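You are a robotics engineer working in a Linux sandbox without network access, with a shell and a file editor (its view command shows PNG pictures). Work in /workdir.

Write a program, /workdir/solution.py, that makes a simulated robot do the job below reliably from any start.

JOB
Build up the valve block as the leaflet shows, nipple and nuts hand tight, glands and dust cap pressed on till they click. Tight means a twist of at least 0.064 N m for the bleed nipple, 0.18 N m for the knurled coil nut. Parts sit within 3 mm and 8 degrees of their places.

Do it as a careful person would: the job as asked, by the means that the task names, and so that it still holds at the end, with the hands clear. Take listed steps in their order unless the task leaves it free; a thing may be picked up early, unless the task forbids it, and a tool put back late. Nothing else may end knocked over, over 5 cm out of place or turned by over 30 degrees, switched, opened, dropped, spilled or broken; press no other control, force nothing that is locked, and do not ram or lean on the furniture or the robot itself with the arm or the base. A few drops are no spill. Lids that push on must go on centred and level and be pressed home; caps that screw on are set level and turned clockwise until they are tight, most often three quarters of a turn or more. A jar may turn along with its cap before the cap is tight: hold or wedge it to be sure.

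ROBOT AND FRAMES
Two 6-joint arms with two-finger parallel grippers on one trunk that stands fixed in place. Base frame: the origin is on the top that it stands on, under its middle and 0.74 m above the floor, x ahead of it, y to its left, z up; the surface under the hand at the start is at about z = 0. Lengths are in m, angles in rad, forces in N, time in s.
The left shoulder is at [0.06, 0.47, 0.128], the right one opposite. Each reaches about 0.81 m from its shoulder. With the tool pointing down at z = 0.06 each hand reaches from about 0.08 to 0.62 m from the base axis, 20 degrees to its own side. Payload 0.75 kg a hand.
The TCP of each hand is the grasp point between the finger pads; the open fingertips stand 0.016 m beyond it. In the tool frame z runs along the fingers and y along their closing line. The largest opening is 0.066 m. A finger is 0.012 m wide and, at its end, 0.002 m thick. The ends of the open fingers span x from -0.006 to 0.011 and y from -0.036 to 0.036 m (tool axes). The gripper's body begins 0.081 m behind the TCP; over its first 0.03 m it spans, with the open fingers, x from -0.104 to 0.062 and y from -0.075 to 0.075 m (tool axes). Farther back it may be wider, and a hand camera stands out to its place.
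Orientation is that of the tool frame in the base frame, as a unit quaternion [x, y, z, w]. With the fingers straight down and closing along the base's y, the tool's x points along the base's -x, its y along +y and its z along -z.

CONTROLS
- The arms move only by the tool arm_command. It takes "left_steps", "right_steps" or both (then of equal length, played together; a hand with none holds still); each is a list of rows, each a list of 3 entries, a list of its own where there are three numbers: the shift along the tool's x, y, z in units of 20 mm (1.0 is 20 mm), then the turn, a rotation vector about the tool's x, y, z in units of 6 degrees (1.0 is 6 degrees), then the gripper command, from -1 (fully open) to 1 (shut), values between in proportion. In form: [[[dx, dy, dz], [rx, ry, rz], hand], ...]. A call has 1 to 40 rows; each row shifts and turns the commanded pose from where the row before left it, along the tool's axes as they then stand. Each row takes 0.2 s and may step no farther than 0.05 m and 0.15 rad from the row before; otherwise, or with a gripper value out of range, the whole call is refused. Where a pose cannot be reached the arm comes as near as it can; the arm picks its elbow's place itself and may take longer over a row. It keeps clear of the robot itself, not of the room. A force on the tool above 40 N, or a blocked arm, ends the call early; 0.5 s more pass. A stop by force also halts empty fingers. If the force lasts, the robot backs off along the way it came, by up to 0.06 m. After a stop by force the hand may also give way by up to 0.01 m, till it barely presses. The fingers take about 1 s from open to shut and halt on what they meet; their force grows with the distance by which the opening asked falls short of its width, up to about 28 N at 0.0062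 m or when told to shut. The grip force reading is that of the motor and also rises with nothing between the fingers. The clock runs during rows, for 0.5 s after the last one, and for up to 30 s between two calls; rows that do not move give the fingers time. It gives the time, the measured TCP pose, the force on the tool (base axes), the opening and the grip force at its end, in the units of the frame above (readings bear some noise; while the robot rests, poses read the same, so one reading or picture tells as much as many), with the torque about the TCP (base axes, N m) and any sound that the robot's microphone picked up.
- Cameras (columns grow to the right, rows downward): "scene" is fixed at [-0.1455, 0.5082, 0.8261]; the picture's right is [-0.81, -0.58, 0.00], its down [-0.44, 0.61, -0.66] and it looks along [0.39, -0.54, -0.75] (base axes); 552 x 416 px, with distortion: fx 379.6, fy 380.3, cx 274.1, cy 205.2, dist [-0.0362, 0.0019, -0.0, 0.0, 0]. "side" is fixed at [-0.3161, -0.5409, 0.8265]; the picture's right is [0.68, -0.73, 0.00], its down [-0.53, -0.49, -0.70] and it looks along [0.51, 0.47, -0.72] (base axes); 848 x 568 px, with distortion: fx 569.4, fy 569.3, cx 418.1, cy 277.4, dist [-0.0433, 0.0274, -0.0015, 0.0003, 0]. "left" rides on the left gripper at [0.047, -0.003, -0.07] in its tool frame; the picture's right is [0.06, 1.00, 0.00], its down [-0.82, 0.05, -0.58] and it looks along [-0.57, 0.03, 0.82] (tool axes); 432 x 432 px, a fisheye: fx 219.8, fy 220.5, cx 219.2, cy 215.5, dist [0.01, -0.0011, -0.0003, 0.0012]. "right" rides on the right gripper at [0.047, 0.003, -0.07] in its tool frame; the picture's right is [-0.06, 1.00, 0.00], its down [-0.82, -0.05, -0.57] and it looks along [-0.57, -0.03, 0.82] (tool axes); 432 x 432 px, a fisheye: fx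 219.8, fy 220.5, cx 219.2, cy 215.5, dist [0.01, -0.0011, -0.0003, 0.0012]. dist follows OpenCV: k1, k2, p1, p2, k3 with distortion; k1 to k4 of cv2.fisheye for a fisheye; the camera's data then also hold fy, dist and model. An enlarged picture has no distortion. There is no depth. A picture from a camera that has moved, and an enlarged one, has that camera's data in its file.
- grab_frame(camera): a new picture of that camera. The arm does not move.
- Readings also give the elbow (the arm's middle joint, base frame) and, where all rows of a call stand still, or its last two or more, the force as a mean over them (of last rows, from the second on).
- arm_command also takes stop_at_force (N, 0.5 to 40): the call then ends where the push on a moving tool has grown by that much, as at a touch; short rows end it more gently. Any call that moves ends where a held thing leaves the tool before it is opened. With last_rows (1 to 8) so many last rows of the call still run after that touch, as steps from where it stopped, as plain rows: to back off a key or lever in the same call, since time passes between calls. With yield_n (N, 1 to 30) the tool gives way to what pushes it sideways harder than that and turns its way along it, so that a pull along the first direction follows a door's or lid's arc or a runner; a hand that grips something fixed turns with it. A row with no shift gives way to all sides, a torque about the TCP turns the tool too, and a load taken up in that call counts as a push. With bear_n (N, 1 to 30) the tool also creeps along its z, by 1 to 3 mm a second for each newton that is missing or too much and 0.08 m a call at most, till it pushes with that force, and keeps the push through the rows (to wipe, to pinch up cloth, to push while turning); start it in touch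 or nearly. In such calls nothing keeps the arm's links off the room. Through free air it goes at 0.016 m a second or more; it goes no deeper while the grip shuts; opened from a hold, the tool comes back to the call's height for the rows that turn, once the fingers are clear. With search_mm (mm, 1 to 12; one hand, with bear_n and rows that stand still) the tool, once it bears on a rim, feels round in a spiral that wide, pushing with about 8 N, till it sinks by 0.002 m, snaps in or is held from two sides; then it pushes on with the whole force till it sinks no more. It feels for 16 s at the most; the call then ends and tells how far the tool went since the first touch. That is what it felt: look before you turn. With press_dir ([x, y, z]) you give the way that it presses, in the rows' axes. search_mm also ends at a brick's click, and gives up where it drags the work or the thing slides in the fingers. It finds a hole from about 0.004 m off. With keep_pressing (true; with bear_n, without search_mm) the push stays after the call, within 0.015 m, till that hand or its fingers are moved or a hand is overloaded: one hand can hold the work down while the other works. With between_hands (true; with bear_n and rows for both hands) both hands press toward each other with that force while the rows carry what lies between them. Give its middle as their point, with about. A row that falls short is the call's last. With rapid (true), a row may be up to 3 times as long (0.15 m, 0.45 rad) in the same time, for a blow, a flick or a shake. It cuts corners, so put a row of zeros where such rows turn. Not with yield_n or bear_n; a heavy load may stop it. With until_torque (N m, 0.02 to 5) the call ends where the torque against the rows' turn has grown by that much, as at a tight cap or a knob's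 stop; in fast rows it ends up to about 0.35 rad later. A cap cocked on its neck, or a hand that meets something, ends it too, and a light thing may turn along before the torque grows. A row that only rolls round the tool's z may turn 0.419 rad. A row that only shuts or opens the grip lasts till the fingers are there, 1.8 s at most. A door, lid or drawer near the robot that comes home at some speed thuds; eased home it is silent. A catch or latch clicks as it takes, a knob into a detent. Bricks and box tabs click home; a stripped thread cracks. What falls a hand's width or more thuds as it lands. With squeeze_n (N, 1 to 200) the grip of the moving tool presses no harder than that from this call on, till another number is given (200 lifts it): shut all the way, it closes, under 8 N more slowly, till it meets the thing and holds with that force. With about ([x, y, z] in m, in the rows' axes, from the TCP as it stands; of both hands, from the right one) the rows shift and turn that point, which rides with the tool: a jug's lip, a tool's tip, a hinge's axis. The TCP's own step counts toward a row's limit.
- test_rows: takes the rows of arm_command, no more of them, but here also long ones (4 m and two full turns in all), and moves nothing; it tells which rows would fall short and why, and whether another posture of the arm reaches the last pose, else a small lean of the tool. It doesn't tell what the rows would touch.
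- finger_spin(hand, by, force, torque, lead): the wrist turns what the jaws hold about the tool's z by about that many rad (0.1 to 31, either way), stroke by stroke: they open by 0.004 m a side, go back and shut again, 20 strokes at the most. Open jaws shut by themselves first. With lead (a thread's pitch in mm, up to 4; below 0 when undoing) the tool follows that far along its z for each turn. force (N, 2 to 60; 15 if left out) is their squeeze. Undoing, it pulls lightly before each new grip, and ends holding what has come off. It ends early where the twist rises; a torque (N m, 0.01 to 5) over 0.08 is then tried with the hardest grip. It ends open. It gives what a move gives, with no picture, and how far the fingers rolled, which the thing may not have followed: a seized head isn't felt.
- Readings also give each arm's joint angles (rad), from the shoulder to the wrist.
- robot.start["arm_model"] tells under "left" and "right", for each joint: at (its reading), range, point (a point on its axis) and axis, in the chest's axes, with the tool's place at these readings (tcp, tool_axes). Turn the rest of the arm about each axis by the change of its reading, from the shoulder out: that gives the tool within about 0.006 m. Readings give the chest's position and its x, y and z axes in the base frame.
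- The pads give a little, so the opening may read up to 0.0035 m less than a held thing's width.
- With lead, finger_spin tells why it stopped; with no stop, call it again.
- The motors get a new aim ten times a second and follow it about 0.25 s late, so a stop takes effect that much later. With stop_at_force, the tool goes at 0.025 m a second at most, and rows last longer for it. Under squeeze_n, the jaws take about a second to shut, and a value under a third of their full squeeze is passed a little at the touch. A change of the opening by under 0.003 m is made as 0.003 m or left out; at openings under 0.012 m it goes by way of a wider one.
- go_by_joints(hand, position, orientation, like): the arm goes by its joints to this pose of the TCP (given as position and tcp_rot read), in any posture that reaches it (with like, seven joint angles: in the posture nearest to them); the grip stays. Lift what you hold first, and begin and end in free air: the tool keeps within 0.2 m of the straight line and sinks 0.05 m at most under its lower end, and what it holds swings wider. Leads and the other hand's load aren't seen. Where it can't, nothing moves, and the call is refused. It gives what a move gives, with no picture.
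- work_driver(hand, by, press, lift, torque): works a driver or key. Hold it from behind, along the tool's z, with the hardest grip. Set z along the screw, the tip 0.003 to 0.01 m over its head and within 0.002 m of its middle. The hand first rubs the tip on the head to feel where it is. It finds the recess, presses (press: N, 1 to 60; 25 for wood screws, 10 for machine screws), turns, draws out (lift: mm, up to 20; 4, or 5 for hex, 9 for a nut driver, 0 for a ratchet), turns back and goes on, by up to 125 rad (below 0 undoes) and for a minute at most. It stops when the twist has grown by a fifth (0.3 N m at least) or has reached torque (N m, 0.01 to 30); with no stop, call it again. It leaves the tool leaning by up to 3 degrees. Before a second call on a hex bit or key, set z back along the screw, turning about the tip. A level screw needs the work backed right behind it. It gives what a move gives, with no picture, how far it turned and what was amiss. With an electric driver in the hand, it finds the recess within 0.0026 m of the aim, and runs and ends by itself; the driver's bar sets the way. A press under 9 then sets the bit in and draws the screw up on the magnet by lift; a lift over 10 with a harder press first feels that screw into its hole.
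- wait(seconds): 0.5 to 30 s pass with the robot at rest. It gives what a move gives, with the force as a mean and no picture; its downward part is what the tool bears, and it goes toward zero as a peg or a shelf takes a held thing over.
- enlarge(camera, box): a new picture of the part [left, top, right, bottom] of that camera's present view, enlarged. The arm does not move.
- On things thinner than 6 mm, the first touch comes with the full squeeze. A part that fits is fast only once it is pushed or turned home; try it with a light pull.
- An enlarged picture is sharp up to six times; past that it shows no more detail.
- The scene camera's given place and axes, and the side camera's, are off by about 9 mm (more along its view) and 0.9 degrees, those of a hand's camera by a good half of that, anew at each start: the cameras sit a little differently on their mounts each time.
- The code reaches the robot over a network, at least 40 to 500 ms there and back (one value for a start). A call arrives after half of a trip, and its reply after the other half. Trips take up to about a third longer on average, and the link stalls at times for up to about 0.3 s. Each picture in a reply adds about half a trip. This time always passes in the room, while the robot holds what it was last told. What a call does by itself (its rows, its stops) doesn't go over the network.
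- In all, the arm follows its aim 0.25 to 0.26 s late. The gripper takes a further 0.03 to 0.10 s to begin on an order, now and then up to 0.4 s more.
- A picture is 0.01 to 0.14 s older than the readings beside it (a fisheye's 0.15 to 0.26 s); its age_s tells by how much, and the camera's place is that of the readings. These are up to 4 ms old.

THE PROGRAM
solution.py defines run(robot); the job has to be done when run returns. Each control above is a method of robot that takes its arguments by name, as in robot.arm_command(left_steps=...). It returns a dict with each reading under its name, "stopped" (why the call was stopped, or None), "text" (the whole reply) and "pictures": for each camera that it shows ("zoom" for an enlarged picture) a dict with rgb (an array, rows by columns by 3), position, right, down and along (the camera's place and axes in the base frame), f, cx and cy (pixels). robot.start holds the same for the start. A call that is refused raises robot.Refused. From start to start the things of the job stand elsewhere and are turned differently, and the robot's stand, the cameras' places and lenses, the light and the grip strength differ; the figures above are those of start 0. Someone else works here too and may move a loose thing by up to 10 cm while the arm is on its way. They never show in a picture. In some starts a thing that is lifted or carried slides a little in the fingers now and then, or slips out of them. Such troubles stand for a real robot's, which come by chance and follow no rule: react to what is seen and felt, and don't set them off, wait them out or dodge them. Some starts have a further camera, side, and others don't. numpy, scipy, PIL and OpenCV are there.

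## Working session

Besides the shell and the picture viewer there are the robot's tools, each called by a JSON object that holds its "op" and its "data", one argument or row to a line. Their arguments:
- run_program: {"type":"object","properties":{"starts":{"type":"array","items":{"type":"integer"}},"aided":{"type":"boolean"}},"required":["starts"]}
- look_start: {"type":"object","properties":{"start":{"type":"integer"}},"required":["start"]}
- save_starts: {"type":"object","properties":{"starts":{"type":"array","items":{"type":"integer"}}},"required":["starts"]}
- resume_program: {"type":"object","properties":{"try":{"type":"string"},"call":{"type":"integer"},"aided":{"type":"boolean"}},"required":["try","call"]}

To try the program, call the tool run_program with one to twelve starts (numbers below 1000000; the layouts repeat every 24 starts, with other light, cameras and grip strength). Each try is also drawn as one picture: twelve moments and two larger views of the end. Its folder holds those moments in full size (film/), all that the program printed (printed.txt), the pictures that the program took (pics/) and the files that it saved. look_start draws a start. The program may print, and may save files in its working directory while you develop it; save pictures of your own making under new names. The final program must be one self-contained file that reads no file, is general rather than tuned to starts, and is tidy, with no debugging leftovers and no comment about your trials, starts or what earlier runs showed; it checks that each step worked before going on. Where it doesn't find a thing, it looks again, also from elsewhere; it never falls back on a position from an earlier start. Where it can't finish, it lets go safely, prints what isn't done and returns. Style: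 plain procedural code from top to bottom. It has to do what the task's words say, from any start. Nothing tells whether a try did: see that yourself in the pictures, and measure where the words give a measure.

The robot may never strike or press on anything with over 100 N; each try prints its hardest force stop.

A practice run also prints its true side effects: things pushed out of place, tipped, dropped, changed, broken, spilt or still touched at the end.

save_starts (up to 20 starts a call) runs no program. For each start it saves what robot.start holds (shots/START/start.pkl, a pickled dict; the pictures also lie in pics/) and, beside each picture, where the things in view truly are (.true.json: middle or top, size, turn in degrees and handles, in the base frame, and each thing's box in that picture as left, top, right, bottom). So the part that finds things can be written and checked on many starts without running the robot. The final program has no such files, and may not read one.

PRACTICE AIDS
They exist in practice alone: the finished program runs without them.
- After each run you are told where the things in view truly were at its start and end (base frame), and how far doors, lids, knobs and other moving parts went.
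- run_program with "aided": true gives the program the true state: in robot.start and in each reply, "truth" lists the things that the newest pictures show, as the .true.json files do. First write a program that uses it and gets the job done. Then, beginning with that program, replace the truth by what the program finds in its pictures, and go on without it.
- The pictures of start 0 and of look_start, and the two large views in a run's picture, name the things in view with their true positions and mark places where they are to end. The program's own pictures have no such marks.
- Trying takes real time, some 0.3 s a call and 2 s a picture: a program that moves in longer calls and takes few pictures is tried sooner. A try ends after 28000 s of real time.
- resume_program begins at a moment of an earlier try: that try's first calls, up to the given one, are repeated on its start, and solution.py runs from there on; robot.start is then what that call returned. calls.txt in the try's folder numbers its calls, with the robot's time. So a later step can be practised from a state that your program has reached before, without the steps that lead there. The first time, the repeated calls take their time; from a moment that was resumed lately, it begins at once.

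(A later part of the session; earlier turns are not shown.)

```bash
cd /workdir; ls; wc -l src/*.py; cat mk.sh
```

```text
__pycache__
after.pkl
dev
ed1.py
ed2.py
fallen.pkl
held.pkl
mk.sh
pics
reach.pkl
rest.pkl
runs
shots
solution.py
src
start0
surveys.pkl
t1.py
t10.py
t11.py
t12.py
t13.py
t14.py
t15.py
t16.py
t17.py
t18.py
t19.py
t2.py
t20.py
t21.py
t22.py
t23.py
t24.py
t25.py
t26.py
t27.py
t28.py
t29.py
t3.py
t30.py
t31.py
t32.py
t33.py
t34.py
t35.py
t36.py
t37.py
t38.py
t39.py
t4.py
t40.py
t41.py
t42.py
t43.py
t44.py
t45.py
t46.py
t47.py
t48.py
t49.py
t5.py
t50.py
t51.py
t52.py
t53.py
t54.py
t55.py
t56.py
t57.py
t58.py
t59.py
t6.py
t60.py
t61.py
t62.py
t63.py
t64.py
t65.py
t66.py
t67.py
t68.py
t69.py
t7.py
t70.py
t71.py
t72.py
t73.py
t74.py
t75.py
t8.py
t9.py
v
   138 src/a_geom.py
   322 src/b_arm.py
   315 src/c_vision.py
   158 src/d_room.py
    98 src/e_block.py
   169 src/f_parts.py
   198 src/f_rest.py
   560 src/g_handle.py
   192 src/h_check.py
  2150 total
#!/bin/bash
cd /workdir; cat src/*.py dev/wrap.py dev/$1.py > solution.py; python3 -m py_compile solution.py
```

```bash
cd /workdir; cat src/a_geom.py src/b_arm.py
```

```text
"""Builds up the disconnect valve block as its leaflet shows.

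Each hand camera is first calibrated on the block. The parts are then looked for on the
table and fitted in the leaflet's order. Every part is measured where it stands, again in
the fingers and once more in its place. Lengths are in m, unless a table says mm.
"""
import re

import cv2
import numpy as np
from scipy.optimize import minimize
from scipy.spatial.transform import Rotation

MM = 0.001
HANDS = ('left', 'right')

# The block's frame lies on the table under its middle, x toward the nipple, y toward the tubes.
BLOCK_HALF = (0.086, 0.050)
BLOCK_TOP = 0.050
TUBE_TOP = 0.102
BORES = [(-0.056, -0.025), (-0.002, -0.025)]
PORTS = [(0.056, -0.025)]
TUBES = [(-0.058, 0.025), (0.0, 0.025), (0.058, 0.025)]

# Sizes in mm from a part's own foot. outline and hole: radius and height of its corners; rings:
# further visible circles; rest: height of its foot where it is laid out; tips: height of the fingertips
# when it is held, waist: where it is held if it has fallen over, width: its width there; mouth and seat: height of its foot over the table when
# it first meets its place and when it is home; squeeze: the grip in N.
KINDS = {
    'piston': dict(outline=[(12.5, 0), (14.8, 2.5), (14.8, 17.2), (14, 18), (6, 18), (6, 48.5), (4.5, 50)],
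                   rings=[(14.8, 6.5), (14.8, 9.5)],
                   rest=0, tips=35, waist=36, width=12, mouth=50, seat=18, squeeze=200, places=BORES),
    'gland': dict(outline=[(14.5, 0), (14.5, 8), (19.1, 8), (19.1, 16), (18.1, 17)], hole=[(6.5, 0), (6.5, 17)],
                  rest=0, tips=9.5, waist=12.5, width=38, mouth=68, seat=43.3, squeeze=200, places=BORES),
    'nipple': dict(outline=[(4.7, 0), (4.7, 9), (7, 9), (7, 20), (6.1, 21), (3.1, 21), (3.1, 24.6), (4.2, 27),
                            (4.2, 28.5), (2.45, 32)],
                   rest=21, tips=11.5, waist=15, width=14, mouth=50, seat=41, squeeze=24, places=PORTS),
    'cap': dict(outline=[(7.2, 0), (7.2, 12), (5.5, 15)], rings=[(5.2, 0)],
                rest=0, tips=4, waist=8, width=14.4, mouth=73, seat=62.3, squeeze=12, places=PORTS),
    'plunger': dict(outline=[(1.7, 0), (5.1, 6), (5.1, 45.1), (4.2, 46)], rings=[(5.1, 30), (5.1, 32)],
                    rest=12, tips=34, waist=38, width=10.2, mouth=102, seat=66, squeeze=200, places=TUBES),
    'seal': dict(outline=[(13, 0), (14, 1), (14, 4), (13, 5)], hole=[(9.3, 0), (8.5, 0.8), (8.5, 4.2), (9.3, 5)],
                 rest=30.5, tips=-1, waist=2.5, width=28, mouth=102, seat=50.5, squeeze=200, places=TUBES),
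    'coil': dict(outline=[(17.6, 0), (19.1, 1.5), (19.1, 38.5), (17.6, 40)],
                 hole=[(9.5, 0), (8.3, 1.2), (8.3, 38.8), (9.5, 40)],
                 rest=0, tips=22, waist=13, width=38, mouth=102, seat=55, squeeze=200, places=TUBES),
    'nut': dict(outline=[(12.3, 0), (13, 0.7), (13, 18.5), (11, 22)], rings=[(8.8, 0)],
                rest=0, tips=4, waist=12, width=26, mouth=102, seat=95, squeeze=200, places=TUBES),
}

# pitch in mm; turn: rad from the thread's start till it is nearly home; twist: N m that count as
# tight, with a margin; flats: rad between the ways to grip it; tips: the fingertips' height in mm.
THREADS = {
    'nipple': dict(pitch=1.0, turn=36, twist=0.12, flats=np.pi / 3, tips=54.5),
    'nut': dict(pitch=1.5, turn=20, twist=0.21, flats=0.01, tips=101.5),
}
CLICKING = ('gland', 'cap')
COIL_TURN = np.radians(2)   # a coil is set this far round, since its nut takes it back a little
LABEL = np.radians(62)          # how far a coil's label reaches to either side, opposite the connector

ARM = {}
WORLD = {}


class Trouble(Exception):
    """A step could not be done."""


def size_of(kind, name):
    return KINDS[kind][name] * MM


def height_of(kind):
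    return KINDS[kind]['outline'][-1][1] * MM


# ---------------------------------------------------------------- frames

def rot(vector):
    return cv2.Rodrigues(np.asarray(vector, float))[0]


def rot_z(angle):
    return rot([0, 0, angle])


def rotvec(matrix):
    return Rotation.from_matrix(matrix).as_rotvec()


def frame(axes, place):
    pose = np.eye(4)
    pose[:3, :3] = axes
    pose[:3, 3] = place
    return pose


def upright(place, yaw=0.0):
    return frame(rot_z(yaw), place)


def inverse(pose):
    return frame(pose[:3, :3].T, -pose[:3, :3].T @ pose[:3, 3])


def apply(pose, points):
    return np.asarray(points) @ pose[:3, :3].T + pose[:3, 3]


def nudged(pose, change):
    return pose @ frame(rot(change[3:]), change[:3])


def shifted(pose, shift):
    return frame(pose[:3, :3], pose[:3, 3] + shift)


def turned(pose, centre, angle):
    return upright(centre, angle) @ upright(-centre) @ pose


def yaw_of(pose):
    return np.arctan2(pose[1, 0] - pose[0, 1], pose[0, 0] + pose[1, 1])


def tilt_of(pose):
    return np.arccos(np.clip(pose[2, 2], -1, 1))


def wrap(angle, period=2 * np.pi):
    return (angle + period / 2) % period - period / 2


def squared_up(columns):
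    u, _, vt = np.linalg.svd(np.array(columns, float).T)
    return u @ vt


# ---------------------------------------------------------------- arms

JOINTS = [0, 1, 3, 4, 5, 6]
SLIDING = np.array([2.5, 11, 7, 2, 3, 2.5]) * 0.001     # how far a moving joint trails its aim, rad
STICKING = np.array([3, 13, 10, 3, 8, 4]) * 0.001       # how far off its aim a joint may rest, rad
STIFFNESS = np.array([43, 265, 227, 10.4, 37, 10.4])    # N m per rad
PAD = np.array([0.003, 0, 0.016])                       # between the fingertips, in the tool frame
WRIST = 0.2                                             # from the TCP back to the wrist's middle
STRETCH = 0.588                                         # from the shoulder to the wrist at the most
FULLY_OPEN = 0.066
RAIL = np.array([(x, y, -0.09) for x in (-0.045, 0, 0.038) for y in np.linspace(-0.075, 0.075, 5)])


def learn_arms(start):
    chest = np.array(start['chest position'])
    for hand in HANDS:
        model = start['arm_model'][hand]
        axes = np.array(model['axis'])[JOINTS]
        points = np.array(model['point'])[JOINTS] + chest
        tool = frame(squared_up(model['tool_axes']), np.array(model['tcp']) + chest)
        lens = start['pictures'][hand]
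        zero = np.array(model['at'])[JOINTS]
        ARM[hand] = dict(zero=zero, axes=axes / np.linalg.norm(axes, axis=1)[:, None], points=points, tool=tool,
                         limits=np.array(model['range'])[JOINTS], shoulder=points[1], side=np.sign(points[1][1]),
                         lens=lens, gains=colour_gains(lens), mount=inverse(tool) @ camera_pose(lens), error=np.zeros(12),
                         q=zero, aim=zero, drift=np.zeros(6), opening=FULLY_OPEN, reply=start, unsure=True)


def forward(hand, q):
    """Gives the tool's pose as it is read at the joint angles q, and its Jacobian."""
    arm = ARM[hand]
    pose = np.eye(4)
    axes, points = np.empty((6, 3)), np.empty((6, 3))
    for i in range(6):
        axes[i] = pose[:3, :3] @ arm['axes'][i]
        points[i] = apply(pose, arm['points'][i])
        turn = rot(arm['axes'][i] * (q[i] - arm['zero'][i]))
        pose = pose @ frame(turn, arm['points'][i] - turn @ arm['points'][i])
    pose = pose @ arm['tool']
    return pose, np.vstack([np.cross(axes, pose[:3, 3] - points).T, axes.T])


def pose_gap(goal, pose):
    return np.r_[goal[:3, 3] - pose[:3, 3], rotvec(goal[:3, :3] @ pose[:3, :3].T)]


def backward(hand, goal, q):
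    """Gives the joint angles near q at which the tool's pose reads as goal."""
    q = np.array(q, float)
    for _ in range(30):
        pose, jacobian = forward(hand, q)
        step = np.linalg.solve(jacobian.T @ jacobian + 1e-6 * np.eye(6), jacobian.T @ pose_gap(goal, pose))
        q += step * min(1, 0.4 / max(np.abs(step).max(), 1e-9))
        q[2] = max(q[2], 0.2)
        if np.abs(step).max() < 1e-5:
            break
    return q


def true_tool(hand, q=None):
    arm = ARM[hand]
    return forward(hand, (arm['q'] if q is None else q) + arm['error'][:6])[0]


def true_mount(hand):
    return nudged(ARM[hand]['mount'], ARM[hand]['error'][6:])


def bearing(hand, place):
    way = np.asarray(place)[:2] - ARM[hand]['shoulder'][:2]
    return np.arctan2(way[1], way[0])


def heading_of(tool):
    return np.arctan2(-tool[0, 1], tool[1, 1])


def roll_of(hand, pose):
    """Gives how far the tool is turned about the vertical, out of the arm's own plane."""
    return wrap(heading_of(pose) - bearing(hand, apply(pose, [0, 0, -WRIST])))


def tool_axes(yaw, lean=0.0):
    """Gives the axes of a tool that points down, leant about its closing line."""
    return rot_z(yaw) @ np.diag([-1.0, 1, -1]) @ rot([0, lean, 0])


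def joints_for(hand, pose, near=None):
    """Gives the joint readings at which the tool truly has this pose."""
    arm = ARM[hand]
    if near is None:
        near = [-arm['side'] * bearing(hand, pose[:3, 3]), 0.2, 1.5, 0, 1.4, arm['side'] * roll_of(hand, pose)]
    return backward(hand, pose, near + arm['error'][:6]) - arm['error'][:6]


def reach_left(hand, pose):
    """Gives the room left before the arm is stretched, meets its own base or is wound up at the wrist, in m."""
    shoulder = ARM[hand]['shoulder']
    stretch = np.linalg.norm(apply(pose, [0, 0, -WRIST]) - shoulder)
    rail = apply(pose, RAIL)
    folded = np.linalg.norm(rail[:, :2] - shoulder[:2], axis=1) - np.where(rail[:, 2] < 0.16, 0.108, 0.085)
    return min(STRETCH - stretch, stretch - 0.125, folded.min(), (2.85 - abs(roll_of(hand, pose))) * 0.1)


def within_reach(hand, pose):
    """Gives the pose, drawn toward the shoulder as far as the arm's length needs."""
    way = apply(pose, [0, 0, -WRIST]) - ARM[hand]['shoulder']
    most = np.sqrt(max((STRETCH - 0.001) ** 2 - way[2] ** 2, 0.01))
    return shifted(pose, np.r_[way[:2] * min(0, most / np.hypot(*way[:2]) - 1), 0])


def take_reply(hand, reply):
    arm = ARM[hand]
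    read = frame(Rotation.from_quat(reply[hand + '_tcp_rot']).as_matrix(), reply[hand + '_position'])
    q = np.array(reply[hand + '_joint angles'])[JOINTS]
    pose, jacobian = forward(hand, q)
    weights = 1 / np.array([0.00006] * 3 + [0.0008] * 3)
    system = np.vstack([jacobian * weights[:, None], np.eye(6) / 0.0004])
    arm['q'] = q + np.linalg.lstsq(system, np.r_[pose_gap(read, pose) * weights, np.zeros(6)], rcond=None)[0]
    arm['reply'] = reply


def sag(hand, q):
    """Gives by how much the joints come to rest beyond their aims under the arm's weight."""
    lever = -forward(hand, q)[1][2]
    return np.array([0, 0.05 * lever[1] - 0.006, 0.035 * lever[2], 0, 0, 0]) + ARM[hand]['drift']


def fix_aim(robot, hand):
    """Makes the pose that the rows count from known again. The hand must be in free air."""
    arm = ARM[hand]
    aim = arm['q'] - sag(hand, arm['q'])
    pose = forward(hand, aim)[0]
    try:
        take_reply(hand, robot.go_by_joints(hand=hand, position=pose[:3, 3].tolist(),
                                            orientation=Rotation.from_matrix(pose[:3, :3]).as_quat().tolist(),
                                            like=arm['reply'][hand + '_joint angles']))
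    except robot.Refused:
        return
    arm['aim'] = aim
    arm['unsure'] = False


def rows_for(hand, aims, longest=0.046, widest=0.14):
    """Turns joint aims into rows. Gives them with the aim that each one ends at."""
    arm = ARM[hand]
    grip = 1 - 2 * arm['opening'] / FULLY_OPEN
    rows, passed, last = [], [], arm['aim']
    pose = forward(hand, last)[0]
    for aim in aims:
        gap = pose_gap(forward(hand, aim)[0], pose)
        turn = max(np.linalg.norm(gap[3:]), np.abs(aim - last).max())
        count = int(max(np.linalg.norm(gap[:3]) / longest, turn / widest)) + 1
        for between in np.linspace(last, aim, count + 1)[1:]:
            after = forward(hand, between)[0]
            step = inverse(pose) @ after
            rows.append([(step[:3, 3] / 0.02).tolist(), (rotvec(step[:3, :3]) / np.radians(6)).tolist(), grip])
            passed.append(between)
            pose = after
        last = aim
    return rows, passed


def play(robot, hand, aims, opening=None, **options):
    """Sends joint aims as rows."""
    arm = ARM[hand]
    if opening is not None:
        arm['opening'] = float(np.clip(opening, 0, FULLY_OPEN))
    rows, passed = rows_for(hand, aims)
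    for first in range(0, len(rows), 40):
        reply = robot.arm_command(**{hand + '_steps': rows[first:first + 40]}, **options)
        take_reply(hand, reply)
        WORLD['clicked'] |= bool(re.search('heard:.*(snap|click)', reply['text']))
        arm['aim'] = passed[first:first + 40][-1]
        if reply['stopped'] or 'out of reach' in reply['text']:
            arm['unsure'] = True
        if reply['stopped']:
            arm['aim'] = arm['q'] - sag(hand, arm['q'])
            raise Trouble(reply['stopped'])


def allowed(robot, hand, pose):
    """Asks the robot whether it would take the tool to this pose and a little nearer to its shoulder."""
    arm = ARM[hand]
    q = joints_for(hand, pose)
    if q[4] < 0.35 or (q < arm['limits'][:, 0] + 0.08).any() or (q > arm['limits'][:, 1] - 0.08).any():
        return False
    inward = arm['shoulder'][:2] - pose[:2, 3]
    middle = [0.24, 0.25 * arm['side'], 0.22]
    poses = [frame(tool_axes(bearing(hand, middle) + roll_of(hand, pose)), middle),
             within_reach(hand, shifted(pose, [0, 0, 0.1])), shifted(pose, np.r_[0.008 * inward / np.hypot(*inward), 0])]
    rows = rows_for(hand, [joints_for(hand, pose) for pose in poses], 0.2, 0.6)[0]
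    text = robot.test_rows(**{hand + '_steps': rows})['text']
    short = re.search(r'fall short: row ([\d, ]+)', text)
    numbers = [int(number) for number in re.findall(r'\d+', short.group(1))] if short else [0]
    return numbers[-1] < len(rows) or numbers[0] < len(rows) - 1 and 'another posture' in text


def straight(hand, start, end, pace=0.03):
    """Gives joint angles from start to end that keep the TCP on a straight line."""
    a, b = forward(hand, start)[0], forward(hand, end)[0]
    turn = max(np.abs(end - start).max(), np.linalg.norm(pose_gap(b, a)[3:]))
    count = int(max(np.linalg.norm(b[:3, 3] - a[:3, 3]) / pace, turn / 0.115)) + 2
    evenly = np.arange(1, count + 1) / count
    way, bend = [], 0
    for share in evenly - 0.5 * np.sin(2 * np.pi * evenly) / (2 * np.pi) * min(1, 6 / count):
        guess = start + (end - start) * share
        pose = frame(forward(hand, guess)[0][:3, :3], a[:3, 3] + (b[:3, 3] - a[:3, 3]) * share)
        way.append(backward(hand, pose, guess + bend))
        bend = way[-1] - guess
    return way


def follow(robot, hand, way, push=0.0, opening=None, **options):
    """Moves through the joint angles of way, ahead of weight and friction, bearing down with push N."""
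    aims, last = [], ARM[hand]['q']
    moving = np.zeros(6)
    for q in way:
        moving = np.clip(moving + (q - last) / 0.003, -1, 1)
        load = -forward(hand, q)[1][2] * push / STIFFNESS
        aims.append(q - sag(hand, q) + SLIDING * np.clip(moving + load / 0.003, -1, 1) + load)
        last = q
    play(robot, hand, aims, opening, **options)


def go(robot, hand, pose, pace=0.03, **options):
    """Moves the tool straight to a pose nearby."""
    q = ARM[hand]['q']
    follow(robot, hand, straight(hand, q, joints_for(hand, pose, q), pace), **options)


def shiver(robot, hand, goal, joints):
    """Frees these joints from friction with a fading shiver about goal, and learns how far off they rest."""
    arm = ARM[hand]
    middle = np.where(joints, goal - sag(hand, goal), arm['aim'])
    swings = [middle + STICKING * joints * size * (-1) ** i for i, size in enumerate(np.linspace(2.0, 0.6, 12))]
    play(robot, hand, swings + [middle])
    note('shiver', hand=hand, q=arm['q'], middle=middle, goal=goal, joints=joints)
    arm['drift'] = np.clip(arm['drift'] + (arm['q'] - goal) * joints * [0.5, 0.7, 0.7, 0.5, 0.5, 0.5], -0.03, 0.03)


def miss_of(hand, goal, point):
    return apply(true_tool(hand), point) - apply(true_tool(hand, goal), point)


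def settle(robot, hand, goal, point, aside, above, tries=3):
    """Brings a point of the tool to within so much of where it is at the joint angles goal."""
    for _ in range(tries):
        miss = miss_of(hand, goal, point)
        if np.hypot(*miss[:2]) < aside and abs(miss[2]) < above:
            break
        shiver(robot, hand, goal, np.ones(6))


def blocked(hand):
    return ARM[hand]['reply'][hand + '_force'][2] > 12


def creep(robot, hand, goal, point, aside, above, tries=4):
    """Does the same without shivering, by moving the aims on by what is missing."""
    arm = ARM[hand]
    for _ in range(tries):
        miss = miss_of(hand, goal, point)
        if np.hypot(*miss[:2]) < aside and abs(miss[2]) < above or blocked(hand) and miss[2] > 0:
            break
        missing = goal - arm['q']
        way = np.sign(missing) * (np.abs(missing) > 0.002)
        ahead = goal - sag(hand, goal) + SLIDING * way
        onward = arm['aim'] + 0.7 * missing * np.abs(way)
        play(robot, hand, [np.where((ahead - onward) * way > 0, ahead, onward)] * 2)


def point_speeds(hand, q, point):
    """Gives where a point of the tool is and how it moves with each joint."""
    pose, jacobian = forward(hand, q + ARM[hand]['error'][:6])
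    lever = pose[:3, :3] @ point
    return pose[:3, 3] + lever, jacobian[:3] + np.cross(jacobian[3:].T, lever).T


def swung_to(hand, q, point, height):
    """Gives the joint angles at which the shoulder alone has brought a point of the tool to this height."""
    q = q.copy()
    for _ in range(3):
        place, speeds = point_speeds(hand, q, point)
        q[1] += (height - place[2]) / speeds[2, 1]
    return q


def take_aim(robot, hand, point, spot, allowed_miss):
    """Bends the wrist till the shoulder alone would bring a point of the tool down on spot. Gives the miss."""
    arm = ARM[hand]
    for attempt in range(9):
        place, speeds = point_speeds(hand, swung_to(hand, arm['q'], point, spot[2]), point)
        missing = (spot - place)[:2]
        if np.linalg.norm(missing) < allowed_miss + 0.00005 * attempt:
            break
        goal = arm['q'].copy()
        goal[3:5] += np.linalg.solve(speeds[:2, 3:5], missing)
        shiver(robot, hand, goal, np.array([0, 0, 0, 1, 1, 0]))
    note('aim', tries=attempt, missing=missing)
    return np.linalg.norm(missing)


def ease(robot, hand):
    """Takes back whatever the hand presses with."""
    q = ARM[hand]['q']
    play(robot, hand, [q - sag(hand, q)] * 2)


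def bear_down(robot, hand, force):
    """Presses straight down with about this force, or pulls up if it is below zero."""
    q = ARM[hand]['q']
    load = -forward(hand, q)[1][2] / STIFFNESS * force
    rest = q - sag(hand, q) + SLIDING * np.sign(load) * (np.abs(load) > 0.001)
    play(robot, hand, [rest + load * share for share in (0.3, 0.55, 0.75, 0.9, 1, 1)])


def set_fingers(robot, hand, opening, **options):
    play(robot, hand, [ARM[hand]['aim']], opening, **options)
    return ARM[hand]['reply'][hand + '_opening']
```

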